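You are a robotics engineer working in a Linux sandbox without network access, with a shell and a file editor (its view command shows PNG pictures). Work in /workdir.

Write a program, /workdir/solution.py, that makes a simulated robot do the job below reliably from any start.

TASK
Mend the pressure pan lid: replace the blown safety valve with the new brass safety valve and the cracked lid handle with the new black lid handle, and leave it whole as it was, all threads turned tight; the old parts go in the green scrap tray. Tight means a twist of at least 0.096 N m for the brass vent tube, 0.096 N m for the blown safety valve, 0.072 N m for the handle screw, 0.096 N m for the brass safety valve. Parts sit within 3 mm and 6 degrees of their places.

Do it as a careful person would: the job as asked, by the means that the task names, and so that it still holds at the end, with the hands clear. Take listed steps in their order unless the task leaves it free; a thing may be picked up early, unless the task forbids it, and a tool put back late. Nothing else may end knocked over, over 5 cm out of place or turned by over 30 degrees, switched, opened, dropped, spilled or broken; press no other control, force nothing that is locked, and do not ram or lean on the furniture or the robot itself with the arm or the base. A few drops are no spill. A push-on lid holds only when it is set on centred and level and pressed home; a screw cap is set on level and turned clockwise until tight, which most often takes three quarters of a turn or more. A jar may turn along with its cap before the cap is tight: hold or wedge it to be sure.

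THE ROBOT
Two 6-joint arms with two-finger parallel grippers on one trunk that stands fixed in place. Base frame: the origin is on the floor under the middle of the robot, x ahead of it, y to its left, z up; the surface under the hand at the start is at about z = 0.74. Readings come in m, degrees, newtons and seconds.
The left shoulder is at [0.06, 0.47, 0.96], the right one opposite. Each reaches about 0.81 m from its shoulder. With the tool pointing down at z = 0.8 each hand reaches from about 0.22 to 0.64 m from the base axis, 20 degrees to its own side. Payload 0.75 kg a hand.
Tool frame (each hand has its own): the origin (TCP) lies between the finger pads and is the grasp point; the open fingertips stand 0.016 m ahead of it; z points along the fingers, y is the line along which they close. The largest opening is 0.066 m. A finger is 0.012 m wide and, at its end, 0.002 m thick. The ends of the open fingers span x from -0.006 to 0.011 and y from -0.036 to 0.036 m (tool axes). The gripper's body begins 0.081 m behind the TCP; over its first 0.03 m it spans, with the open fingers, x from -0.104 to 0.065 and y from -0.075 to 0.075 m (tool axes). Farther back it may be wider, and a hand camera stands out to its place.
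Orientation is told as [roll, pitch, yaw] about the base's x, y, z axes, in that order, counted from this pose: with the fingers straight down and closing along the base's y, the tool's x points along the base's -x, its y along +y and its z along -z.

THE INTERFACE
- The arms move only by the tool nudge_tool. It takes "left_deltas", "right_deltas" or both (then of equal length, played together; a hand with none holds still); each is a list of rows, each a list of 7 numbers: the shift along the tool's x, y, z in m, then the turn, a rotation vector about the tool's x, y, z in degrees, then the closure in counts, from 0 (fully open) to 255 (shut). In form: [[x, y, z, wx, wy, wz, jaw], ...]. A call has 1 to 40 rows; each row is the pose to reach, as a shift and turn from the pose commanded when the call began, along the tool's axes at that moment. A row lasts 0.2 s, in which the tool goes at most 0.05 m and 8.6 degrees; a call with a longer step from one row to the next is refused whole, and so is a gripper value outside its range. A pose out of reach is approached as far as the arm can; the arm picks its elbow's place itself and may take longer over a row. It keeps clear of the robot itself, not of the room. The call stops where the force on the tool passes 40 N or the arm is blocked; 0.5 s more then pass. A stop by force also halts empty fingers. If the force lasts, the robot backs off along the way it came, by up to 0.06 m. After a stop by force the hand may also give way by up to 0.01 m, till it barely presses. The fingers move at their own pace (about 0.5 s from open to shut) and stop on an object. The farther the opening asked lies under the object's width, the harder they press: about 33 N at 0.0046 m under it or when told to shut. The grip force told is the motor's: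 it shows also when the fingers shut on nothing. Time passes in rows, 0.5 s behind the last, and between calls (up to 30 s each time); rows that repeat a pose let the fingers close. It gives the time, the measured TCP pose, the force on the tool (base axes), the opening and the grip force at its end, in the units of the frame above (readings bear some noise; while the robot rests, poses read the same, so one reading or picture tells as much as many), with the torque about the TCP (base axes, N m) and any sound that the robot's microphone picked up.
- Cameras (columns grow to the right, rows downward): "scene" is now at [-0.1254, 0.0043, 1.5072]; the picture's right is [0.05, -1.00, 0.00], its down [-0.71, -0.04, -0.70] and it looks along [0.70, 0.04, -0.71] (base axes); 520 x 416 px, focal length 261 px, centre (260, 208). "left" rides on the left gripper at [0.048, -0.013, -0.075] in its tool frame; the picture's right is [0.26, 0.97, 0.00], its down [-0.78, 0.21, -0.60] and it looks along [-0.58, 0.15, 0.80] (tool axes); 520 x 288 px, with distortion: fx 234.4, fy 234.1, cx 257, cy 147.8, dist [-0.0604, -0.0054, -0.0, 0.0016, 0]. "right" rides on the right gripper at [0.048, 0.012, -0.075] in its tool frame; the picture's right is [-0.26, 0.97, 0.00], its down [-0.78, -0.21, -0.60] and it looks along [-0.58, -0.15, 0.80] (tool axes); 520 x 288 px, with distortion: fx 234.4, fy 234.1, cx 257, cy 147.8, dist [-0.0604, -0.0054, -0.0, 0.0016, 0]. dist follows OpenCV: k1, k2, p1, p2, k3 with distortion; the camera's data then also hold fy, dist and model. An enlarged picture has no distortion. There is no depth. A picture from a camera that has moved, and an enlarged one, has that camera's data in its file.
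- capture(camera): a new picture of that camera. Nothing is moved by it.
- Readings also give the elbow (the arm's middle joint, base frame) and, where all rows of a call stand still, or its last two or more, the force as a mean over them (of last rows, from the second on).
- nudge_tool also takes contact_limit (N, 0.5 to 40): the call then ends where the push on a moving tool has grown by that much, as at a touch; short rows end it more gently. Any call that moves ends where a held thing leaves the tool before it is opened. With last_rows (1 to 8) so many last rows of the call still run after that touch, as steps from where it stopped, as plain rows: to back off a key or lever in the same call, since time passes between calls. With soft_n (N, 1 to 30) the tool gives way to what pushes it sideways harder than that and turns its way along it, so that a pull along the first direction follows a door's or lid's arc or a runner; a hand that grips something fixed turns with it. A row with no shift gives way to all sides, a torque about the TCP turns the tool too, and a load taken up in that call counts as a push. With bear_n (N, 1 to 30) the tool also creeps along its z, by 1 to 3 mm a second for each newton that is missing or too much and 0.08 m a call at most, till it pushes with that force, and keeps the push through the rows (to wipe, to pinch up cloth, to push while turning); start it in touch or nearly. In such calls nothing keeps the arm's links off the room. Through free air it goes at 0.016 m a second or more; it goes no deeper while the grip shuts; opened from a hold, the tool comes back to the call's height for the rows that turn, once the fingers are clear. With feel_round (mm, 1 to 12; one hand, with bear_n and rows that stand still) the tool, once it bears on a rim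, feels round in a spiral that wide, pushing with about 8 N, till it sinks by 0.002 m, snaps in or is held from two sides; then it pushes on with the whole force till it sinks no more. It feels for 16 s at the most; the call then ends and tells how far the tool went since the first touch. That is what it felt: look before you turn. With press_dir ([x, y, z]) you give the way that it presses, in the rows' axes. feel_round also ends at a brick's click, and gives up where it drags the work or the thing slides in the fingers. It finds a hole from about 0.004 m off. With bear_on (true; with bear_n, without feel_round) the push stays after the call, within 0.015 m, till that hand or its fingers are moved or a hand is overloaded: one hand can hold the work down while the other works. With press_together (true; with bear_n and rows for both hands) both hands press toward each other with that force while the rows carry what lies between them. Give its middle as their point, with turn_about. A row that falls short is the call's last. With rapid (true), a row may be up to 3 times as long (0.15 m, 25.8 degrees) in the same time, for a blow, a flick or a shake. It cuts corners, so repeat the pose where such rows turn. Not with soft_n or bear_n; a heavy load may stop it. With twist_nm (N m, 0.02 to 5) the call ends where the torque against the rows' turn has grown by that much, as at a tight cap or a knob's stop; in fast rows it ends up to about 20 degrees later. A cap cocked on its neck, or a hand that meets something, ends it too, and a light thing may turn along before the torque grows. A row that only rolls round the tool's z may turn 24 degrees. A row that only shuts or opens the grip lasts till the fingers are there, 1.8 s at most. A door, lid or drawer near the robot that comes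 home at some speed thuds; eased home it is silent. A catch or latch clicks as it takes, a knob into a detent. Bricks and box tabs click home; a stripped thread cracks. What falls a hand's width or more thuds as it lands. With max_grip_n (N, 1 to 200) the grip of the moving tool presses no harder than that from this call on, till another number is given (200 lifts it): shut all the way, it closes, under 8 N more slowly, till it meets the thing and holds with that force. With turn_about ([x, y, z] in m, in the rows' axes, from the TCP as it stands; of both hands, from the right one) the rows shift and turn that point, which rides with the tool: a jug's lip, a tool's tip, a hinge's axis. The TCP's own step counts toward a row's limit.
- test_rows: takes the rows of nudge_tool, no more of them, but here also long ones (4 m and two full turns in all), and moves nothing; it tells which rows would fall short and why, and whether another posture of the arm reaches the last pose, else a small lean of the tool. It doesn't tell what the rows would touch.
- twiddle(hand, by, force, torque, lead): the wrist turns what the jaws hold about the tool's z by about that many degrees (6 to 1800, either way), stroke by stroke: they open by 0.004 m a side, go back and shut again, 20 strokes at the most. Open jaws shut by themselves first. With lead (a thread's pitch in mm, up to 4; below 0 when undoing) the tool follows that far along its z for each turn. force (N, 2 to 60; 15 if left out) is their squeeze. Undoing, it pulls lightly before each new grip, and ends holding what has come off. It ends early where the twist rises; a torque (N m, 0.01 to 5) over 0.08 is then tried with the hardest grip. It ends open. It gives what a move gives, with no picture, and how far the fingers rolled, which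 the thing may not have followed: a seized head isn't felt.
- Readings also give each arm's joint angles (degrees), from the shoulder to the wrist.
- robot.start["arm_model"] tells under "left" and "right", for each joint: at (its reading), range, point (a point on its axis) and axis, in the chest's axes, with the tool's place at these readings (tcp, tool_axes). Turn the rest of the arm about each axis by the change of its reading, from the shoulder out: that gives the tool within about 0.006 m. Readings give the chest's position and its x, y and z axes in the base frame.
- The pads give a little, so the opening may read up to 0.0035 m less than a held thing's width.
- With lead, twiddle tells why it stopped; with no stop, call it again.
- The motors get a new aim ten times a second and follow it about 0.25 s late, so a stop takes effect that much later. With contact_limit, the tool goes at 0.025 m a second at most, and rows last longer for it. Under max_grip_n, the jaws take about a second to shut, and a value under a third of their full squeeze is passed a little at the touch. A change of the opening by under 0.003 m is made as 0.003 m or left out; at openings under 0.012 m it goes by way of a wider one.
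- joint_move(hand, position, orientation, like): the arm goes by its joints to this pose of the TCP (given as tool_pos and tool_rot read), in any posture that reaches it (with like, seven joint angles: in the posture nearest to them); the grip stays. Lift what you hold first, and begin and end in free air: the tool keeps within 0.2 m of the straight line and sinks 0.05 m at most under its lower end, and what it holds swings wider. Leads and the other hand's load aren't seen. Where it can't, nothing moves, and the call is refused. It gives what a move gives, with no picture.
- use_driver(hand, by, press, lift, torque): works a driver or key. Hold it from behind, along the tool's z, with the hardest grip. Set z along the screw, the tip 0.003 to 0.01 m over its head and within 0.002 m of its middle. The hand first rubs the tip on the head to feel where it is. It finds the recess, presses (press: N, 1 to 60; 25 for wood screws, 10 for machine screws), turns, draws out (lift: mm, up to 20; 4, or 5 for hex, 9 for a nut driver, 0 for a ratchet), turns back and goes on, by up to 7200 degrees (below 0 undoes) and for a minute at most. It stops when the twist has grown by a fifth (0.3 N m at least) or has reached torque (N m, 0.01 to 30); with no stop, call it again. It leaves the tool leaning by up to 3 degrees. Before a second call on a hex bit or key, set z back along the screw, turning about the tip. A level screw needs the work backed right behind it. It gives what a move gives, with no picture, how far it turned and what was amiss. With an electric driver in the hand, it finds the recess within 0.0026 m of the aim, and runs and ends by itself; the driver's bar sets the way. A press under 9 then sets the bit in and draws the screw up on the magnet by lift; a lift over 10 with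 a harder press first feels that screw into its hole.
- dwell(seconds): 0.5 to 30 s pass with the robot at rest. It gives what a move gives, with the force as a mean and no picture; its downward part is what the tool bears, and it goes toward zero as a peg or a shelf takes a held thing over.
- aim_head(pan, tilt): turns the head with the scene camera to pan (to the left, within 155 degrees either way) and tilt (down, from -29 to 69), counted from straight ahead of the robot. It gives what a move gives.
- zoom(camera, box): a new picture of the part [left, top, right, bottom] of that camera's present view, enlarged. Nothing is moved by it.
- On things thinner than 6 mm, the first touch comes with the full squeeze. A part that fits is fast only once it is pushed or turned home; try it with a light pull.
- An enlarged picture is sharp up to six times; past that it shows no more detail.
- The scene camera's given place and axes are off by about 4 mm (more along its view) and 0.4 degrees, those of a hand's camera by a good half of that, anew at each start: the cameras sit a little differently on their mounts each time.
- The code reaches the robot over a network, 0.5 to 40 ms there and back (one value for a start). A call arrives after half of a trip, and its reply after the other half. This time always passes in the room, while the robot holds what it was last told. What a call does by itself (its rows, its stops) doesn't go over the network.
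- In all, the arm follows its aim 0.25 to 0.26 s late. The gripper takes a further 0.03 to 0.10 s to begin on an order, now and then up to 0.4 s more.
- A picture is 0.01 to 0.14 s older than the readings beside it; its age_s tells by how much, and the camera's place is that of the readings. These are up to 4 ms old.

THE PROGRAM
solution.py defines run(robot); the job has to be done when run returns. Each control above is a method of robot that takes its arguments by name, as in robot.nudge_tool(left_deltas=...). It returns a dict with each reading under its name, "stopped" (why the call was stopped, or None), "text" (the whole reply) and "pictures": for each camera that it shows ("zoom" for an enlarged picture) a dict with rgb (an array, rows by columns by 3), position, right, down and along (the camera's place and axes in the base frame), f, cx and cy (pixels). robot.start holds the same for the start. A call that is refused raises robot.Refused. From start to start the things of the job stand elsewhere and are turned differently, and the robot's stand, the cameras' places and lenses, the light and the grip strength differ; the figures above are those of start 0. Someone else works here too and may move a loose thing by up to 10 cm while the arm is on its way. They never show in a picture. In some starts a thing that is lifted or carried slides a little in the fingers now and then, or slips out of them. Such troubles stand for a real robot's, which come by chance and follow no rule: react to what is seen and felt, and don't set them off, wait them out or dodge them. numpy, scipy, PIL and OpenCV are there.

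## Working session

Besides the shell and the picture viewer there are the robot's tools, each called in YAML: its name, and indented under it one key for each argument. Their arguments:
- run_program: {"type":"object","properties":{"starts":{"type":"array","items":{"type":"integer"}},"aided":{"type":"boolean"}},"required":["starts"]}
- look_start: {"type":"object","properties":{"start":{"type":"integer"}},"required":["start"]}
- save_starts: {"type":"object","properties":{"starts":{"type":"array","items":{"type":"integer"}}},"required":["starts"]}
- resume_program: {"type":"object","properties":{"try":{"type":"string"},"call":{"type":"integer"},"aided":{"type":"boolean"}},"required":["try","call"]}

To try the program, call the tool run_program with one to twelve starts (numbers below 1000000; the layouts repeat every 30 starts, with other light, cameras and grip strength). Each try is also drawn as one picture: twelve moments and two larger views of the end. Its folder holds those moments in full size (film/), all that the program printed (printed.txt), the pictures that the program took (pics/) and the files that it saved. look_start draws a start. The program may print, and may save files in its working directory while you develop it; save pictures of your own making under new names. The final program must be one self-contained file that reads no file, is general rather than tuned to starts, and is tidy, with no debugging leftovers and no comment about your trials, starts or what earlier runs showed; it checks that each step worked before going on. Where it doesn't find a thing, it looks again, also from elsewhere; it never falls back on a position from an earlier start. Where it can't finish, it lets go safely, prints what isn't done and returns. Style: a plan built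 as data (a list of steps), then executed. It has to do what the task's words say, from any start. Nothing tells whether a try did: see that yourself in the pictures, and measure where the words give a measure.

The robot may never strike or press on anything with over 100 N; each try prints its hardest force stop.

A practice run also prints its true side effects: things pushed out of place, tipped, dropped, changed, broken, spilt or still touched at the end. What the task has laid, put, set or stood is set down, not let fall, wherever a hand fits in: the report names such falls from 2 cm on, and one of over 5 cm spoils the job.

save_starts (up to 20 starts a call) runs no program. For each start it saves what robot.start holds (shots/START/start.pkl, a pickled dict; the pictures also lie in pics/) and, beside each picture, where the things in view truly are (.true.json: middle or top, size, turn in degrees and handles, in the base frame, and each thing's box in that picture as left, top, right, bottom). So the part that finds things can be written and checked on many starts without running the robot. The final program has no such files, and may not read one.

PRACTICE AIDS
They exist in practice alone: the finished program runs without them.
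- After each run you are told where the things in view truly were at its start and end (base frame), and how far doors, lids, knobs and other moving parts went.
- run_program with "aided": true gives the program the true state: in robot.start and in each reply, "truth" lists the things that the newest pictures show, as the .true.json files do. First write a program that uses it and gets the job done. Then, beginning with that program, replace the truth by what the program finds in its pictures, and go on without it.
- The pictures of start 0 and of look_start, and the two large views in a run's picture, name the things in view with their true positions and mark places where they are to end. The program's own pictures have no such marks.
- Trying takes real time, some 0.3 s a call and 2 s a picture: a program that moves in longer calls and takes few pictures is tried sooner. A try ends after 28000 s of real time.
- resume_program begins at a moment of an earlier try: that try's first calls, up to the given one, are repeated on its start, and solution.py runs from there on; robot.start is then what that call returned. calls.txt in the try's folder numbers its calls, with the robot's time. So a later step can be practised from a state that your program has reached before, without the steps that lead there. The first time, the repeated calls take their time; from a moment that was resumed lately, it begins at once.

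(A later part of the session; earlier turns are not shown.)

run_program:
  starts: [0,1,2,3,4,5,7,8,9,10,11,16]
  aided: true

```text
start 0: the program ran to its end; ended at 1080 s after 666 calls; force stops 0; side effects: none; picture: runs/029_start0/film.png
truly, at the start (base frame, m): pressure pan lid middle [0.438, 0.129, 0.76], turned -87.0 degrees; black lid handle middle [0.442, 0.469, 0.773], turned -2.0 degrees; steel hand guard middle [0.442, 0.041, 0.801], turned -87.0 degrees; small whistle weight middle [0.437, 0.14, 0.802], turned -87.0 degrees; handle screw middle [0.441, 0.055, 0.785], turned -87.0 degrees; cracked lid handle middle [0.444, -0.003, 0.769], turned -87.0 degrees; scrap tray top [0.463, -0.25, 0.744], turned -79.0 degrees; green scrap tray middle [0.463, -0.25, 0.755], turned -79.0 degrees; cross screwdriver middle [0.437, 0.343, 0.759], turned -2.0 degrees; repair tray middle [0.44, 0.405, 0.76], turned -92.0 degrees
truly, at the end (base frame, m): pressure pan lid middle [0.395, 0.171, 0.76], turned -95.0 degrees; black lid handle middle [0.44, 0.47, 0.773], turned -2.0 degrees; steel hand guard middle [0.467, 0.392, 0.755], turned -93.0 degrees; brass vent tube middle [0.396, 0.182, 0.787], turned -95.0 degrees; small whistle weight middle [0.396, 0.182, 0.802], turned -95.0 degrees; handle screw middle [0.366, 0.408, 0.755], turned -142.0 degrees; handle screw middle [0.406, 0.407, 0.755], turned 131.0 degrees; cracked lid handle middle [0.383, 0.038, 0.769], turned -96.0 degrees; scrap tray top [0.463, -0.25, 0.744], turned -79.0 degrees; repair tray middle [0.437, 0.405, 0.76], turned -92.0 degrees; cross screwdriver middle [0.435, 0.343, 0.759], turned -2.0 degrees
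Setback in 'lay the cracked handle in the scrap tray': the lid is not where it was
Setback in 'lay the cracked handle in the scrap tray': the lid is not where it was
Setback in 'lay the cracked handle in the scrap tray': the lid is not where it was
Setback in 'lay the cracked handle in the scrap tray': the lid is not where it was
Setback in 'lay the cracked handle in the scrap tray': the lid is not where it was
Setback in 'lay the cracked handle in the scrap tray': the lid is not where it was
left: ['lay the cracked handle in the scrap tray'] real 1683

start 1: the program ran to its end; ended at 1048 s after 967 calls; force stops 0; side effects: none; picture: runs/029_start1/film.png
truly, at the start (base frame, m): pressure pan lid middle [0.484, 0.082, 0.76], turned -119.0 degrees; black lid handle middle [0.471, 0.443, 0.773], turned 7.0 degrees; steel hand guard middle [0.441, 0.005, 0.801], turned -119.0 degrees; small whistle weight middle [0.489, 0.092, 0.802], turned -119.0 degrees; cracked lid handle middle [0.419, -0.034, 0.769], turned -119.0 degrees; scrap tray top [0.469, -0.243, 0.744], turned -87.0 degrees; green scrap tray middle [0.469, -0.243, 0.755], turned -87.0 degrees; cross screwdriver middle [0.486, 0.317, 0.759], turned 7.0 degrees
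truly, at the end (base frame, m): pressure pan lid middle [0.461, 0.14, 0.76], turned -129.0 degrees; black lid handle middle [0.471, 0.443, 0.773], turned 7.0 degrees; steel hand guard middle [0.405, 0.071, 0.801], turned -129.0 degrees; small whistle weight middle [0.468, 0.149, 0.802], turned -129.0 degrees; handle screw middle [0.414, 0.082, 0.785], turned -128.0 degrees; handle screw middle [0.399, 0.063, 0.785], turned -113.0 degrees; cracked lid handle middle [0.378, 0.036, 0.769], turned -129.0 degrees; scrap tray top [0.469, -0.243, 0.744], turned -87.0 degrees; repair tray middle [0.479, 0.379, 0.76], turned -83.0 degrees; cross screwdriver middle [0.486, 0.317, 0.759], turned 7.0 degrees
Setback in 'undo the outer screw': the fingers do not get round the outer screw
Setback in 'undo the outer screw': the fingers do not get round the outer screw
Setback in 'undo the outer screw': the fingers do not get round the outer screw
Setback in 'undo the outer screw': the fingers do not get round the outer screw
Setback in 'undo the outer screw': the fingers do not get round the outer screw
Setback in 'undo the outer screw': the fingers do not get round the outer screw
left: ['undo the outer screw'] real 2379

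start 2: the program ran to its end; ended at 1421 s after 921 calls; force stops 0; side effects: none; picture: runs/029_start2/film.png
truly, at the start (base frame, m): pressure pan lid middle [0.449, 0.103, 0.76], turned -117.0 degrees; black lid handle middle [0.456, 0.473, 0.773], turned -3.0 degrees; steel hand guard middle [0.408, 0.025, 0.801], turned -117.0 degrees; small whistle weight middle [0.454, 0.114, 0.802], turned -117.0 degrees; brass safety valve middle [0.266, 0.32, 0.749], turned 134.0 degrees; handle screw middle [0.415, 0.037, 0.785], turned -117.0 degrees; handle screw middle [0.404, 0.016, 0.785], turned -117.0 degrees; blown safety valve middle [0.433, 0.073, 0.779], turned -117.0 degrees; cracked lid handle middle [0.388, -0.014, 0.769], turned -117.0 degrees; scrap tray top [0.442, -0.237, 0.744], turned -82.0 degrees; cross screwdriver middle [0.45, 0.346, 0.759], turned -3.0 degrees; repair tray middle [0.453, 0.408, 0.76], turned -93.0 degrees; green scrap tray middle [0.442, -0.237, 0.755], turned -82.0 degrees
truly, at the end (base frame, m): pressure pan lid middle [0.422, 0.127, 0.76], turned -125.0 degrees; black lid handle middle [0.346, 0.018, 0.769], turned -125.0 degrees; steel hand guard middle [0.495, 0.39, 0.755], turned -123.0 degrees; small whistle weight middle [0.428, 0.136, 0.802], turned -125.0 degrees; handle screw middle [0.38, 0.411, 0.755], turned -111.0 degrees; handle screw middle [0.42, 0.41, 0.755], turned 165.0 degrees; blown safety valve middle [0.412, -0.267, 0.753], turned 8.0 degrees; cracked lid handle middle [0.438, -0.218, 0.752], turned -171.0 degrees; scrap tray top [0.443, -0.237, 0.744], turned -82.0 degrees; repair tray middle [0.451, 0.408, 0.76], turned -93.0 degrees; cross screwdriver middle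 [0.448, 0.346, 0.759], turned -3.0 degrees
Setback in 'lay the guard in the repair tray': the guard has slipped out of the fingers
Setback in 'put the guard on': the guard is not where it was
Setback in 'put the guard on': no hand finds a way to take the guard there
Setback in 'put the guard on': no hand finds a way to take the guard there
Setback in 'put the guard on': no hand finds a way to take the guard there
Setback in 'put the guard on': no hand finds a way to take the guard there
Setback in 'put the guard on': no hand finds a way to take the guard there
left: ['put the guard on'] real 2152

start 3: the program ran to its end; ended at 1988 s after 1362 calls; force stops 0; side effects: handle screw is still touched; picture: runs/029_start3/film.png
truly, at the start (base frame, m): pressure pan lid middle [0.43, 0.115, 0.76], turned -57.0 degrees; black lid handle middle [0.455, 0.471, 0.773], turned -4.0 degrees; steel hand guard middle [0.478, 0.04, 0.801], turned -57.0 degrees; small whistle weight middle [0.424, 0.125, 0.802], turned -57.0 degrees; brass safety valve middle [0.409, 0.578, 0.749], turned 77.0 degrees; handle screw middle [0.47, 0.052, 0.785], turned -57.0 degrees; cracked lid handle middle [0.501, 0.003, 0.769], turned -57.0 degrees; scrap tray top [0.433, -0.207, 0.744], turned -91.0 degrees; cross screwdriver middle [0.446, 0.344, 0.759], turned -4.0 degrees; repair tray middle [0.45, 0.406, 0.76], turned -94.0 degrees; green scrap tray middle [0.433, -0.207, 0.755], turned -91.0 degrees; pan lid leaflet middle [0.749, 0.076, 0.873], turned -86.0 degrees
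truly, at the end (base frame, m): pressure pan lid middle [0.354, 0.181, 0.76], turned -82.0 degrees; black lid handle middle [0.372, 0.051, 0.769], turned -82.0 degrees; steel hand guard middle [0.363, 0.093, 0.801], turned -71.0 degrees; small whistle weight middle [0.352, 0.193, 0.802], turned -82.0 degrees; handle screw middle [0.273, 0.551, 1.059], turned -6.0 degrees; blown safety valve middle [0.341, -0.233, 0.753], turned -1.0 degrees; cracked lid handle middle [0.449, -0.188, 0.752], turned -1.0 degrees; scrap tray top [0.433, -0.207, 0.744], turned -91.0 degrees; repair tray middle [0.449, 0.406, 0.76], turned -94.0 degrees; cross screwdriver middle [0.444, 0.344, 0.759], turned -4.0 degrees
Setback in 'stand the outer screw in its hole': the outer screw does not stand in its hole
Setback in 'stand the outer screw in its hole': the outer screw does not stand in its hole
Setback in 'stand the outer screw in its hole': the outer screw does not go into its place
Setback in 'stand the outer screw in its hole': no hand finds a way to take the outer screw there
Setback in 'stand the outer screw in its hole': no hand finds a way to take the outer screw there
Setback in 'stand the outer screw in its hole': no hand finds a way to take the outer screw there
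left: ['stand the outer screw in its hole'] real 2953

start 4: the program ran to its end; ended at 2239 s after 1691 calls; force stops 0; side effects: none; picture: runs/029_start4/film.png
truly, at the start (base frame, m): pressure pan lid middle [0.443, 0.066, 0.76], turned -122.0 degrees; black lid handle middle [0.512, 0.435, 0.773], turned 2.0 degrees; steel hand guard middle [0.396, -0.009, 0.801], turned -122.0 degrees; small whistle weight middle [0.449, 0.076, 0.802], turned -122.0 degrees; brass safety valve middle [0.37, 0.379, 0.753], turned -92.0 degrees; handle screw middle [0.403, 0.003, 0.785], turned -122.0 degrees; handle screw middle [0.391, -0.017, 0.785], turned -122.0 degrees; cracked lid handle middle [0.373, -0.046, 0.769], turned -122.0 degrees; scrap tray top [0.53, -0.251, 0.744], turned -89.0 degrees; green scrap tray middle [0.53, -0.251, 0.755], turned -89.0 degrees; cross screwdriver middle [0.517, 0.308, 0.759], turned 2.0 degrees
truly, at the end (base frame, m): pressure pan lid middle [0.46, 0.105, 0.76], turned -117.0 degrees; black lid handle middle [0.4, -0.012, 0.769], turned -117.0 degrees; steel hand guard middle [0.419, 0.028, 0.801], turned -117.0 degrees; brass vent tube middle [0.465, 0.115, 0.787], turned -117.0 degrees; small whistle weight middle [0.465, 0.115, 0.802], turned -112.0 degrees; blown safety valve middle [0.436, -0.218, 0.753], turned -133.0 degrees; cracked lid handle middle [0.524, -0.274, 0.752], turned 180.0 degrees; scrap tray top [0.53, -0.251, 0.744], turned -89.0 degrees; repair tray middle [0.515, 0.37, 0.76], turned -88.0 degrees
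Setback in 'stand the new valve in its hole': the new valve does not go into its place
Setback in 'stand the new valve in its hole': the new valve does not go into its place
Setback in 'put the guard on': the guard does not sit in its place
Setback in 'put the guard on': the guard does not sit in its place
Setback in 'put the guard on': the guard does not sit in its place
Setback in 'put the guard on': the guard does not sit in its place
Setback in 'put the guard on': the guard does not sit in its place
Setback in 'put the guard on': the guard does not sit in its place
left: ['put the guard on'] real 3150

start 5: the program ran to its end; ended at 3232 s after 2481 calls; force stops 0; side effects: none; picture: runs/029_start5/film.png
truly, at the start (base frame, m): pressure pan lid middle [0.421, 0.212, 0.76], turned -87.0 degrees; black lid handle middle [0.46, 0.572, 0.773], turned -2.0 degrees; steel hand guard middle [0.425, 0.124, 0.801], turned -87.0 degrees; brass vent tube middle [0.42, 0.224, 0.787], turned -87.0 degrees; small whistle weight middle [0.42, 0.224, 0.802], turned -87.0 degrees; brass safety valve middle [0.311, 0.43, 0.753], turned -100.0 degrees; handle screw middle [0.424, 0.138, 0.785], turned -87.0 degrees; handle screw middle [0.425, 0.114, 0.785], turned -87.0 degrees; blown safety valve middle [0.422, 0.178, 0.779], turned -87.0 degrees; cracked lid handle middle [0.427, 0.08, 0.769], turned -87.0 degrees; scrap tray top [0.437, -0.151, 0.744], turned -87.0 degrees; green scrap tray middle [0.437, -0.151, 0.755], turned -87.0 degrees; cross screwdriver middle [0.456, 0.445, 0.759], turned -2.0 degrees; repair tray middle [0.458, 0.507, 0.76], turned -92.0 degrees
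truly, at the end (base frame, m): pressure pan lid middle [0.414, 0.214, 0.76], turned -89.0 degrees; black lid handle middle [0.413, 0.082, 0.769], turned -92.0 degrees; steel hand guard middle [0.415, 0.126, 0.801], turned -92.0 degrees; small whistle weight middle [0.414, 0.225, 0.802], turned -89.0 degrees; handle screw middle [0.415, 0.139, 0.785], turned 140.0 degrees; handle screw middle [0.415, 0.115, 0.785], turned -175.0 degrees; blown safety valve middle [0.399, -0.115, 0.753], turned 3.0 degrees; cracked lid handle middle [0.431, -0.155, 0.752], turned -177.0 degrees; scrap tray top [0.437, -0.151, 0.744], turned -87.0 degrees; repair tray middle [0.459, 0.508, 0.76], turned -92.0 degrees; cross screwdriver middle [0.457, 0.446, 0.759], turned -2.0 degrees
Setback in 'put the guard on': the guard does not sit in its place
Setback in 'put the guard on': the guard does not sit in its place
Setback in 'put the guard on': the guard does not sit in its place
Setback in 'put the guard on': the guard does not sit in its place
Setback in 'tighten the inner screw': the inner screw does not get tight
left: [] real 6226

start 7: the program ran to its end; ended at 4625 s after 3788 calls; force stops 1, the hardest at 40 N; side effects: none; picture: runs/029_start7/film.png
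truly, at the start (base frame, m): pressure pan lid middle [0.421, 0.051, 0.76], turned -119.0 degrees; black lid handle middle [0.399, 0.408, 0.773], turned 0.0 degrees; steel hand guard middle [0.378, -0.026, 0.801], turned -119.0 degrees; small whistle weight middle [0.426, 0.061, 0.802], turned -119.0 degrees; brass safety valve middle [0.404, 0.475, 0.749], turned -7.0 degrees; handle screw middle [0.385, -0.014, 0.785], turned -119.0 degrees; handle screw middle [0.373, -0.035, 0.785], turned -119.0 degrees; cracked lid handle middle [0.357, -0.065, 0.769], turned -119.0 degrees; scrap tray top [0.425, -0.293, 0.744], turned -90.0 degrees; green scrap tray middle [0.425, -0.293, 0.755], turned -90.0 degrees; cross screwdriver middle [0.399, 0.281, 0.759], turned 0.0 degrees; repair tray middle [0.399, 0.343, 0.76], turned -90.0 degrees
truly, at the end (base frame, m): pressure pan lid middle [0.394, 0.081, 0.76], turned -144.0 degrees; black lid handle middle [0.287, 0.004, 0.769], turned -145.0 degrees; steel hand guard middle [0.322, 0.028, 0.801], turned -145.0 degrees; handle screw middle [0.334, 0.037, 0.785], turned 104.0 degrees; handle screw middle [0.314, 0.023, 0.79], turned 154.0 degrees; blown safety valve middle [0.407, -0.314, 0.753], turned 0.0 degrees; cracked lid handle middle [0.421, -0.269, 0.752], turned 179.0 degrees; scrap tray top [0.425, -0.293, 0.744], turned -90.0 degrees; cross screwdriver middle [0.397, 0.28, 0.759], turned 0.0 degrees; repair tray middle [0.397, 0.342, 0.76], turned -90.0 degrees; green scrap tray middle [0.425, -0.293, 0.755], turned -90.0 degrees; pan lid leaflet middle [0.728, 0.012, 0.873], turned -90.0 degrees
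Setback in 'lay the cracked handle in the scrap tray': the cracked handle is not free yet
Setback in 'lay the cracked handle in the scrap tray': the cracked handle is not free yet
Setback in 'stand the new valve in its hole': the new valve has slipped out of the fingers
Setback in 'put the guard on': the guard does not sit in its place
Setback in 'put the guard on': the guard does not sit in its place
Setback in 'stand the inner screw in its hole': the inner screw does not go into its place
Setback in 'tighten the inner screw': the left arm stopped: stopped in row 1 (left hand): the force on the tool passed its limit at 40 N (the readings are from after the stop); the commanded pose is now the measured one
Setback in 'tighten the inner screw': the inner screw does not get tight
Setback in 'tighten the inner screw': the inner screw does not get tight
halted; real 8861

start 8: the program ran to its end; ended at 1387 s after 887 calls; force stops 0; side effects: none; picture: runs/029_start8/film.png
truly, at the start (base frame, m): pressure pan lid middle [0.406, 0.211, 0.76], turned -65.0 degrees; black lid handle middle [0.442, 0.571, 0.773], turned 6.0 degrees; steel hand guard middle [0.443, 0.131, 0.801], turned -65.0 degrees; brass vent tube middle [0.401, 0.222, 0.787], turned -65.0 degrees; small whistle weight middle [0.401, 0.222, 0.802], turned -65.0 degrees; brass safety valve middle [0.464, 0.425, 0.758], turned -126.0 degrees; handle screw middle [0.438, 0.144, 0.785], turned -65.0 degrees; handle screw middle [0.448, 0.122, 0.785], turned -65.0 degrees; blown safety valve middle [0.421, 0.18, 0.779], turned -65.0 degrees; cracked lid handle middle [0.462, 0.091, 0.769], turned -65.0 degrees; scrap tray top [0.472, -0.132, 0.744], turned -90.0 degrees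; green scrap tray middle [0.472, -0.132, 0.755], turned -90.0 degrees; cross screwdriver middle [0.454, 0.444, 0.759], turned 5.0 degrees; repair tray middle [0.449, 0.506, 0.76], turned -85.0 degrees
truly, at the end (base frame, m): pressure pan lid middle [0.401, 0.202, 0.76], turned -61.0 degrees; black lid handle middle [0.441, 0.57, 0.773], turned 6.0 degrees; steel hand guard middle [0.48, 0.499, 0.755], turned -84.0 degrees; brass safety valve middle [0.302, 0.066, 0.749], turned -59.0 degrees; blown safety valve middle [0.378, -0.093, 0.753], turned -1.0 degrees; cracked lid handle middle [0.48, -0.154, 0.752], turned 0.0 degrees; scrap tray top [0.472, -0.132, 0.744], turned -90.0 degrees; green scrap tray middle [0.472, -0.132, 0.755], turned -90.0 degrees; cross screwdriver middle [0.453, 0.444, 0.759], turned 6.0 degrees
Setback in 'stand the new valve in its hole': the new valve is not where it was
Setback in 'stand the new valve in its hole': row 1 steps farther than a row can; nothing moved
Setback in 'stand the new valve in its hole': row 1 steps farther than a row can; nothing moved
Setback in 'stand the new valve in its hole': row 1 steps farther than a row can; nothing moved
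Setback in 'stand the new valve in its hole': row 1 steps farther than a row can; nothing moved
Setback in 'stand the new valve in its hole': row 1 steps farther than a row can; nothing moved
CRASH     return self._answer()
           ~~~~~~~~~~~~^^
Refused: row 1 steps farther than a row can; nothing moved

start 9: the program ran to its end; ended at 3292 s after 2579 calls; force stops 0; side effects: none; picture: runs/029_start9/film.png
truly, at the start (base frame, m): pressure pan lid middle [0.471, 0.181, 0.76], turned -70.0 degrees; black lid handle middle [0.499, 0.513, 0.773], turned -1.0 degrees; steel hand guard middle [0.502, 0.098, 0.801], turned -70.0 degrees; brass vent tube middle [0.467, 0.192, 0.787], turned -70.0 degrees; small whistle weight middle [0.467, 0.192, 0.802], turned -70.0 degrees; brass safety valve middle [0.447, 0.574, 0.749], turned 134.0 degrees; blown safety valve middle [0.483, 0.149, 0.779], turned -70.0 degrees; cracked lid handle middle [0.517, 0.057, 0.769], turned -70.0 degrees; scrap tray top [0.487, -0.151, 0.744], turned -90.0 degrees; green scrap tray middle [0.487, -0.151, 0.755], turned -90.0 degrees; cross screwdriver middle [0.498, 0.386, 0.759], turned -1.0 degrees; repair tray middle [0.499, 0.448, 0.76], turned -91.0 degrees
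truly, at the end (base frame, m): pressure pan lid middle [0.416, 0.172, 0.76], turned -106.0 degrees; black lid handle middle [0.379, 0.046, 0.769], turned -106.0 degrees; steel hand guard middle [0.392, 0.087, 0.801], turned -106.0 degrees; small whistle weight middle [0.419, 0.183, 0.802], turned -106.0 degrees; handle screw middle [0.395, 0.1, 0.785], turned -86.0 degrees; handle screw middle [0.388, 0.077, 0.79], turned 115.0 degrees; blown safety valve middle [0.392, -0.114, 0.753], turned -45.0 degrees; cracked lid handle middle [0.486, -0.174, 0.752], turned 178.0 degrees; scrap tray top [0.487, -0.151, 0.744], turned -90.0 degrees; repair tray middle [0.495, 0.448, 0.76], turned -91.0 degrees; cross screwdriver middle [0.494, 0.386, 0.759], turned -1.0 degrees
Setback in 'put the guard on': the guard does not sit in its place
Setback in 'tighten the inner screw': the fingers do not get round the inner screw
Setback in 'tighten the inner screw': the fingers do not get round the inner screw
Setback in 'tighten the inner screw': the fingers do not get round the inner screw
Setback in 'tighten the inner screw': the fingers do not get round the inner screw
Setback in 'tighten the inner screw': the fingers do not get round the inner screw
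Setback in 'tighten the inner screw': the fingers do not get round the inner screw
left: ['tighten the inner screw'] real 5076

start 10: the program ran to its end; ended at 5371 s after 4679 calls; force stops 0; side effects: none; picture: runs/029_start10/film.png
truly, at the start (base frame, m): pressure pan lid middle [0.497, 0.13, 0.76], turned -92.0 degrees; black lid handle middle [0.423, 0.472, 0.773], turned 6.0 degrees; steel hand guard middle [0.494, 0.041, 0.801], turned -92.0 degrees; small whistle weight middle [0.498, 0.141, 0.802], turned -92.0 degrees; brass safety valve middle [0.272, 0.395, 0.762], turned -60.0 degrees; cracked lid handle middle [0.493, -0.003, 0.769], turned -92.0 degrees; scrap tray top [0.466, -0.228, 0.744], turned -91.0 degrees; green scrap tray middle [0.466, -0.228, 0.755], turned -91.0 degrees; cross screwdriver middle [0.436, 0.345, 0.759], turned 6.0 degrees; repair tray middle [0.429, 0.407, 0.76], turned -84.0 degrees
truly, at the end (base frame, m): pressure pan lid middle [0.405, 0.174, 0.76], turned -130.0 degrees; black lid handle middle [0.321, 0.073, 0.769], turned -130.0 degrees; steel hand guard middle [0.347, 0.106, 0.801], turned -131.0 degrees; handle screw middle [0.357, 0.117, 0.785], turned 129.0 degrees; handle screw middle [0.342, 0.099, 0.79], turned -122.0 degrees; blown safety valve middle [0.419, -0.269, 0.753], turned 179.0 degrees; cracked lid handle middle [0.466, -0.207, 0.752], turned 179.0 degrees; scrap tray top [0.466, -0.228, 0.744], turned -91.0 degrees; cross screwdriver middle [0.432, 0.346, 0.759], turned 6.0 degrees; repair tray middle [0.426, 0.408, 0.76], turned -84.0 degrees; green scrap tray middle [0.466, -0.228, 0.755], turned -91.0 degrees; pan lid leaflet middle [0.765, 0.07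, 0.873], turned -89.0 degrees
Setback in 'stand the new valve in its hole': the new valve does not stand in its hole
Setback in 'tighten the inner screw': the inner screw does not get tight
Setback in 'tighten the inner screw': the inner screw does not get tight
Setback in 'tighten the inner screw': the inner screw does not get tight
Setback in 'tighten the inner screw': the inner screw does not get tight
halted; real 7521

start 11: the program ran to its end; ended at 2287 s after 1696 calls; force stops 0; side effects: blown valve is still touched; picture: runs/029_start11/film.png
truly, at the start (base frame, m): pressure pan lid middle [0.473, 0.154, 0.76], turned -97.0 degrees; black lid handle middle [0.539, 0.519, 0.773], turned 1.0 degrees; steel hand guard middle [0.463, 0.066, 0.801], turned -97.0 degrees; small whistle weight middle [0.475, 0.166, 0.802], turned -97.0 degrees; cracked lid handle middle [0.458, 0.023, 0.769], turned -97.0 degrees; scrap tray top [0.545, -0.19, 0.744], turned -90.0 degrees; green scrap tray middle [0.545, -0.19, 0.755], turned -90.0 degrees
truly, at the end (base frame, m): pressure pan lid middle [0.462, 0.176, 0.76], turned -106.0 degrees; black lid handle middle [0.536, 0.519, 0.773], turned 1.0 degrees; steel hand guard middle [0.567, 0.445, 0.755], turned -89.0 degrees; small whistle weight middle [0.466, 0.187, 0.802], turned -106.0 degrees; blown safety valve middle [0.282, 0.541, 1.067], turned -1.0 degrees; cracked lid handle middle [0.553, -0.217, 0.752], turned -180.0 degrees; scrap tray top [0.545, -0.19, 0.744], turned -90.0 degrees; repair tray middle [0.537, 0.454, 0.76], turned -89.0 degrees; cross screwdriver middle [0.539, 0.392, 0.759], turned 1.0 degrees
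Setback in 'put the blown valve in the scrap tray': the blown valve does not go into its place
Setback in 'put the blown valve in the scrap tray': the blown valve does not go into its place
Setback in 'put the blown valve in the scrap tray': the blown valve does not go into its place
Setback in 'put the blown valve in the scrap tray': the blown valve does not go into its place
Setback in 'put the blown valve in the scrap tray': the blown valve does not go into its place
Setback in 'put the blown valve in the scrap tray': the blown valve does not go into its place
left: ['put the blown valve in the scrap tray'] real 3014

start 16: the program ran to its end; ended at 1466 s after 915 calls; force stops 0; side effects: none; picture: runs/029_start16/film.png
truly, at the start (base frame, m): pressure pan lid middle [0.476, 0.149, 0.76], turned -102.0 degrees; black lid handle middle [0.437, 0.525, 0.773], turned -2.0 degrees; steel hand guard middle [0.458, 0.063, 0.801], turned -102.0 degrees; small whistle weight middle [0.478, 0.161, 0.802], turned -102.0 degrees; brass safety valve middle [0.316, 0.197, 0.749], turned -22.0 degrees; cracked lid handle middle [0.449, 0.02, 0.769], turned -102.0 degrees; scrap tray top [0.475, -0.191, 0.744], turned -91.0 degrees; green scrap tray middle [0.475, -0.191, 0.755], turned -91.0 degrees; cross screwdriver middle [0.432, 0.398, 0.759], turned -2.0 degrees
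truly, at the end (base frame, m): pressure pan lid middle [0.442, 0.168, 0.76], turned -116.0 degrees; black lid handle middle [0.422, 0.441, 0.772], turned -23.0 degrees; steel hand guard middle [0.451, 0.411, 0.755], turned -124.0 degrees; small whistle weight middle [0.447, 0.178, 0.802], turned -116.0 degrees; handle screw middle [0.4, 0.422, 0.747], turned -177.0 degrees; blown safety valve middle [0.446, -0.23, 0.753], turned 179.0 degrees; cracked lid handle middle [0.474, -0.185, 0.752], turned 177.0 degrees; scrap tray top [0.475, -0.191, 0.744], turned -91.0 degrees; repair tray middle [0.43, 0.46, 0.76], turned -92.0 degrees; cross screwdriver middle [0.424, 0.385, 0.759], turned -19.0 degrees
Setback in 'put the new handle on': the new handle is not where it was
Setback in 'put the new handle on': no hand finds a way to take the new handle there
Setback in 'put the new handle on': no hand finds a way to take the new handle there
Setback in 'put the new handle on': no hand finds a way to take the new handle there
Setback in 'put the new handle on': no hand finds a way to take the new handle there
Setback in 'put the new handle on': no hand finds a way to take the new handle there
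left: ['put the new handle on'] real 2267
```

```bash
cd /workdir && wc -l src/*.py exp/*.py tools/* && cat src/70_handling.py
```

```text
   206 src/10_geom.py
   261 src/20_vision.py
    69 src/30_models.py
   393 src/40_arm.py
   127 src/50_things.py
   210 src/60_bench.py
   172 src/65_find.py
   305 src/70_handling.py
   245 src/80_job.py
    55 src/90_plan.py
     2 exp/blob.py
   138 exp/dev.py
    27 exp/e1.py
     2 exp/opt.py
    32 exp/truth.py
    31 exp/watch.py
     6 tools/base.py
    51 tools/bundle.py
    21 tools/calls.py
    11 tools/draw.py
    12 tools/layouts.py
     3 tools/lg.sh
     0 tools/m5.pkl
    71 tools/mock.py
    18 tools/mockdev.py
    61 tools/mocklib.py
    18 tools/mont.py
    19 tools/rec.py
    33 tools/rp.py
  2599 total


# ---------------------------------------------------------------- picking up and putting down

Choice = namedtuple("Choice", "cost grip opening seat")
Leg = namedtuple("Leg", "cost arm spot choice")
NO_WAY, HOPELESS, REGRIP = Choice(np.inf, None, None, None), 30.0, 6.0
SPIRAL = [(0, 0, 0)] * 2 + [(r * np.cos(a), r * np.sin(a), 0) for r, n in ((0.9 * MM, 5), (1.9 * MM, 8))
                            for a in np.arange(n) * 2 * np.pi / n]


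def leaning(up):
    """What it costs to lean the hand so far that the base's z lies along `up` in the tool's axes."""
    lean, sideways = np.degrees(np.arccos(np.clip(-up[..., 2], -1, 1))), np.degrees(np.arcsin(np.clip(up[..., 1], -1, 1)))
    return np.where(lean < 56, (lean / 22) ** 2 + (sideways / 9) ** 2, np.inf)


def crowding(arm, tool, width, solids, own):
    """What it costs to close or open the fingers on a thing there, and the opening to use."""
    best = np.inf, None
    if clearance(solids + own, carry(tool, hand_points(width + 2.5 * MM)), MM) < 0.2 * MM:
        return best
    strain = arm.strain(tool)
    for side, extra in ((7 * MM, 0.0), (3 * MM, 1.0)):
        opening = max(width + 2 * side, 0.014)
        points = carry(tool, hand_points(opening))
        if strain + extra < best[0] and clearance(solids + own, points, MM) > 0.2 * MM:
            room = min(clearance(solids, points + height * MM * UP, 6 * MM) for height in (4, 11, 20, 35))
            if room > MM:
                best = min(best, (strain + extra + ((6 * MM - room) / (2.5 * MM)) ** 2, opening), key=lambda b: b[0])
    return best


class Hands(Finder):
    """Takes things from wherever they lie to wherever they are to go."""

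    def choose(self, arm, thing, place, spot, memo=None):
        """The grip that suits best both to take a thing at a place and to put it at a spot."""
        memo, grips = {} if memo is None else memo, thing.kind.grips
        if "solids" not in memo:
            memo["solids"] = self.solids(thing), [part for part in self.whole(thing)[1] if part.blocks]
        solids, model = memo["solids"]

        def crowded(where, grip):
            key = arm, ((where @ grip.tool).round(4) + 0.0).tobytes(), grip.width
            if key not in memo:
                memo[key] = crowding(arm, where @ grip.tool, grip.width, solids, moved(model, where))
            return memo[key]

        places = np.array([place] + [spot.place(seat) for seat in spot.seats])
        leans = leaning(places[:, 2, :3] @ np.array([grip.tool[:3, :3] for grip in grips]))
        costs = np.array([[grip.cost] for grip in grips]) + leans[:, :1] + leans[:, 1:]
        best = Choice(HOPELESS, None, None, None)
        for index, k in zip(*np.unravel_index(np.argsort(costs, axis=None), costs.shape)):
            if costs[index, k] > best.cost - 0.3:
                break
            cost, opening = crowded(place, grips[index])
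            if costs[index, k] + cost < best.cost - 0.3:
                cost += costs[index, k] + crowded(places[k + 1], grips[index])[0]
                best = min(best, Choice(cost, grips[index], opening, spot.seats[k]), key=cost_of)
        return best if best.grip else NO_WAY

    def choose_seat(self, arm, thing, spot):
        """The seat of a spot that suits best for a thing as it is held."""
        solids, options = self.solids(), []
        for seat in spot.seats:
            tool = spot.place(seat) @ inv(thing.seat)
            if leaning(tool[2, :3]) < HOPELESS:
                cost, opening = crowding(arm, shift(0, 0, 1.5 * MM) @ tool, arm.opening + 1.5 * MM, solids, [])
                options.append(Choice(cost + leaning(tool[2, :3]) + gap(arm.place, tool)[1] / 180, None, opening, seat))
        return min((choice for choice in options if choice.cost < HOPELESS), key=cost_of, default=NO_WAY)

    def approach(self, arm, thing, tool, opening, slacks=AT_REST):
        """Bring the open fingers round a thing, looking on the way. `tool` gives their newest goal."""
        top = carry(thing.place, thing.kind.points)
        top = top[np.linalg.norm((top - carry(tool(), TIP))[:, :2], axis=1) < 0.03, 2].max()
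        over = top - carry(tool(), TIP)[2] + 6 * MM
        self.travel(arm, shift(0, 0, over + 0.025) @ tool(), opening)
        self.examine(arm, thing, slacks=slacks)
        arm.move(shift(0, 0, over + 2 * MM) @ tool(), pace=0.008)
        for _ in range(3):
            arm.settle(shift(0, 0, over) @ tool())
            self.examine(arm, thing, slacks=slacks)
            if np.linalg.norm(arm.miss(tool(), TIP)[:2]) < 2.5 * MM:
                break
        self.descend(arm, tool())

    def descend(self, arm, goal):
        level = carry(goal, TIP)[2]
        if arm.height() > level + 3 * MM:
            arm.line_up(goal, within=0.5 * MM)
            arm.plumb(level + 2 * MM)
        arm.line_up(goal, sinking=True)
        arm.sink(level)

    def seize(self, arm, thing, choice):
        self.approach(arm, thing, lambda: thing.place @ choice.grip.tool, choice.opening)
        if not -6 * MM < arm.grip(0.0) - choice.grip.width < 3 * MM or arm.opening < 0.5 * MM:
            self.withdraw(arm, choice.opening)
            raise Trouble(f"the fingers missed the {thing.name}")

    def withdraw(self, arm, opening):
        arm.grip(opening)
        arm.plumb(arm.height() + 0.018)

    def take(self, arm, thing, choice):
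        self.seize(arm, thing, choice)
        holder, place, start = thing.holder, thing.place, arm.place
        line, thing.hints = start[:3, 1], [(holder, thing.seat)]
        thing.put(arm, pose(line * (line @ carry(start, (0, 0, 0.01)) - line @ carry(place @ choice.grip.tool, (0, 0, 0.01)))) @ place)
        if holder is self.lid:
            arm.plumb(arm.height() + 9 * MM)
            if self.lid_follows(arm, thing, start):
                arm.plumb(carry(start, TIP)[2] + MM)
                arm.bear()
                thing.put(holder, place)
                thing.wound, holder.stray = max(thing.wound, 0.0) + 200, UNSURE
                self.withdraw(arm, choice.opening)
                raise Trouble(f"the {thing.name} is not free yet")
        thing.wound = 0.0
        if holder:
            holder.stray = NUDGED
        arm.plumb(carry(start, TIP)[2] + 0.024)
        self.check_hold(arm, thing)

    def lid_follows(self, arm, thing, start):
        """Whether the lid has come up with a part that was gripped at `start`, and hangs from it."""
        lid, point = self.lid, carry(start, TIP)
        views, (riders, model) = arm.views(point, 0.10), self.whole(lid)
        others, about = self.hiders(arm, point, lid, *riders), carry(inv(lid.place), point)
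        rise = carry(arm.place, TIP) - point
        tipped = lid.place @ twist(np.r_[0, 0, 0, 0, -np.degrees(rise[2] / (about[0] + 0.098)), 0], about)
        scores = [fit(views, model, place, doubts(1.2 * MM, 1.0), about, others, 1.2 * MM).score
                  for place in (lid.place, pose(rise) @ tipped)]
        return scores[1] > max(scores[0] + 0.05, FAIR)

    def check_hold(self, arm, thing, views=None):
        """See how a thing sits in the fingers."""
        if arm.opening < 0.5 * MM:
            raise Trouble(f"the {thing.name} has slipped out of the fingers")
        if not self.refit(arm, views or arm.views(thing.focus, thing.kind.spans[-1]), thing, IN_HAND):
            raise Trouble(f"the {thing.name} has shifted in the fingers")

    def lookout(self, arm, thing, above, target):
        """A pose near `above` from which a held thing hides little of its target."""
        marks = target + MM * np.array([(x, y, 0.5) for x in range(-16, 17, 8) for y in range(-16, 17, 8)])
        points, solids, options = self.outline(arm), self.solids(), []
        ahead, aside = np.cross(above[:3, 1], -UP), above[:3, 1] * (1, 1, 0)
        for x, y in product((0, -0.022), (0, -0.035, 0.035)):
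            tool = pose(x * ahead + y * aside) @ above
            arm.lens.camera = tool @ arm.mount
            shown = arm.lens.inside(arm.lens.project(marks), 12) & ~hidden(
                arm.lens.eye, marks, [(hand(arm.opening), tool), (thing.kind.model, tool @ thing.seat)], MM)
            if clearance(solids, carry(tool, points), 0.01) > 8 * MM:
                options.append((shown.mean() - np.hypot(x, y) * 4 - 0.05 * arm.strain(tool), tool))
        return max(options, key=lambda option: option[0], default=(0, above))[1]

    def put(self, arm, thing, spot, choice):
        """Set a held thing down, or into its hole, and let go."""
        base, seat, depth = spot.holder, choice.seat, spot.depth

        def goal(height):
            return shift(0, 0, height) @ spot.place(seat) @ inv(thing.seat)

        def foot():
            return carry(thing.seat, thing.kind.foot)

        def mouth():
            return carry(spot.place(seat), thing.kind.foot) + depth * UP

        thing.hints = [(base, seat)] + thing.hints[-1:]
        self.travel(arm, self.lookout(arm, thing, goal(depth + 0.035), mouth()))
        if base and not self.sight(arm, arm.views(mouth(), 0.16, 0.06), base, mouth()):
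            raise Lost(base)
        self.check_hold(arm, thing)
        self.travel(arm, goal(depth + 0.022))
        arm.move(goal(depth + 7 * MM), pace=0.006)
        for nudge in SPIRAL:
            arm.settle(goal(depth + 3.5 * MM), foot())
            for _ in range(3 if base is self.lid or depth else 0):
                views = arm.views(carry(arm.place, foot()), *thing.kind.spans)
                if base:
                    self.sight(arm, views, base, mouth())
                self.check_hold(arm, thing, views[::-1])
                if np.abs(arm.miss(goal(depth + 3.5 * MM), foot()) / ([2 * MM] * 3 + [2.5] * 3)).max() < 1:
                    break
                arm.settle(goal(depth + 3.5 * MM), foot())
            arm.line_up(pose(nudge) @ goal(depth), foot(), sinking=True)
            entry = min(depth, 3.2 * MM)
            if arm.sink(mouth()[2] - (entry or 0.7 * MM), foot()) < (entry - 1.6 * MM if depth else 4 * MM):
                if depth > entry + 2 * MM:
                    arm.plumb(mouth()[2] - depth + MM, foot())
                if not depth or arm.sink(mouth()[2] - depth, foot(), spare=MM) < max(2 * MM, depth / 3):
                    break
            arm.plumb(mouth()[2] + 3.5 * MM, foot())
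        else:
            raise Trouble(f"the {thing.name} does not go into its place")
        arm.bear(2)
        thing.put(base, pose(carry(spot.place(seat), thing.kind.foot) - carry(arm.place, foot())) @ thing.place
                  if depth else pose(UP * (mouth()[2] - arm.height(foot()))) @ thing.place)
        self.withdraw(arm, choice.opening)
        if base:
            base.stray = NUDGED
        self.examine(arm, thing)

    def stopovers(self, thing, arms, spot):
        """Spots to take a new grip at, first those where a thing lies most nearly as it has to end."""
        wanted, kind = spot.place(spot.seats[0])[2, :3], thing.kind
        stops = [self.rack(thing)] if kind.thread and spot.holder is self.lid else []
        for rest in sorted(kind.rests, key=lambda rest: angle_between(rest[2, :3], wanted)):
            headings = (0, 30) if kind.thread and abs(rest[2, 2]) > 0.99 else range(0, 360, 45)
            seats = self.free_seats(thing, None, rest, arms, headings, 0.07, 3 if kind.thread else 1)
            stops += [Spot(None, [seat @ spin(angle) for angle in kind.spins]) for seat in seats]
        return stops

    def rack(self, thing):
        """The first hole of the rack that is free and takes a screw or valve."""
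        holes = RACK_HOLES[2:] if thing.kind is VALVES else RACK_HOLES[1::-1]
        others = [other.focus for other in self.known(thing)
                  if other.kind.thread and other.holder not in self.arms]
        x = max((x * MM for x, _ in holes),
                key=lambda x: min([0.012] + [np.linalg.norm(carry(self.tray.place, (x, 0, 0.02)) - p) for p in others]))
        depth = min(-thing.kind.foot[2], (RACK_TOP - 4) * MM)
        height = RACK_TOP * MM - depth - thing.kind.foot[2]
        return Spot(self.tray, [flat(x, 0, height, heading) for heading in range(0, 360, 30)], depth)

    def next_leg(self, thing, arm, spot):
        """Which hand takes a thing where next, on the easiest way to a spot that `arm` is to put it at."""
        memo = {}

        def first_leg(stop, onward):
            if thing.holder in self.arms:
                choices = {thing.holder: self.choose_seat(thing.holder, thing, stop)}
            else:
                choices = {one: self.choose(one, thing, thing.place, stop, memo) for one in self.arms if one.distance(thing.focus) < 0.72}
            return min([Leg(choice.cost + onward, one, stop, choice) for one, choice in choices.items() if one is arm or stop is not spot],
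                       key=cost_of, default=Leg(np.inf, arm, stop, NO_WAY))

        best, goals = first_leg(spot, 0.0), {spot: 0.0}
        stops = self.stopovers(thing, {arm, self.nearest_arm(thing.focus)}, spot) if best.cost > 1.5 * REGRIP else []
        for legs in (1, 2, 3):
            reached = {}
            for stop in stops:
                if best.cost < (2 * legs - 0.5) * REGRIP:
                    return best
                onward = REGRIP + min([self.choose(arm, thing, stop.place(stop.seats[0]), goal, memo).cost + rest
                                       for goal, rest in goals.items()], default=np.inf)
                if onward < best.cost:
                    best = min(best, first_leg(stop, onward), key=cost_of)
                    reached[stop] = onward
            goals = dict(sorted(reached.items(), key=lambda item: item[1])[:8])
            stops = [stop for stop in stops if stop not in reached]
        if best.cost == np.inf and thing.holder in self.arms:
            best = min((first_leg(stop, 0.0) for stop in self.stopovers(thing, [thing.holder], spot)), key=cost_of)
        if best.cost == np.inf:
            raise Trouble(f"no hand finds a way to take the {thing.name} there")
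        return best

    def bring(self, thing, arm, spot):
        """Take a thing to a spot, with stops to turn it or to change hands where that is needed."""
        for _ in range(5):
            leg = None
            if thing.holder not in self.arms:
                viewer = self.nearest_arm(thing.focus, arm)
                if gap(viewer.place, pose(thing.focus))[0] > 0.06 or thing.viewer is not viewer:
                    self.visit(viewer, thing)
                leg = self.next_leg(thing, arm, spot)
                if leg.arm is not viewer:
                    self.visit(leg.arm, thing)
                self.take(leg.arm, thing, leg.choice)
                leg = leg._replace(choice=self.choose_seat(leg.arm, thing, leg.spot))
            if not leg or leg.choice is NO_WAY:
                leg = self.next_leg(thing, arm, spot)
            self.put(leg.arm, thing, leg.spot, leg.choice)
            if leg.spot is spot:
                return
        raise Trouble(f"the {thing.name} could not be turned the right way up")

    def drag_lid(self, goal):
        """Slide the lid along the table."""
        arm, lid = self.left, self.lid
        choice = self.choose(arm, lid, lid.place, Spot(None, [goal]))
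        if choice is NO_WAY:
            raise Trouble("the lid is out of reach")
        self.seize(arm, lid, choice)
        hold = inv(arm.place) @ lid.place
        try:
            arm.move(shift(0, 0, MM) @ goal @ inv(hold), pace=0.006, turn_pace=1.5)
            arm.bear()
        finally:
            there = arm.place @ hold
            lid.seat = pose(carry(there, lid.kind.focus) * (1, 1, 0) + TABLE * UP) @ spin(yaw_of(there)) @ pose(
                -lid.kind.focus * (1, 1, 0))
            lid.stray = (3 * MM, 3.0)
            self.withdraw(arm, choice.opening)
        self.examine(arm, lid)

    def can_slide(self, goal):
        """Whether the lid has room to slide to a place."""
        shadow = np.vstack([samples(LID[:1], 0.02), samples(HANDLE[4:5], 0.02)]) * (1, 1, 0) + 9 * MM * UP
        grip, solids, rooms = samples(HANDLE[2:4], 0.02) * (1, 1, 0) + 0.03 * UP, self.solids(self.lid), []
        for share in np.linspace(0, 1, 5):
            low, high = (carry(between(self.lid.place, goal, share), points) for points in (shadow, grip))
            rooms.append(min(self.room(low, solids).min(), self.room(high, solids).min(), self.brink(low).min()))
        return min(rooms) > min(0.018, rooms[0] - 2 * MM)
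```

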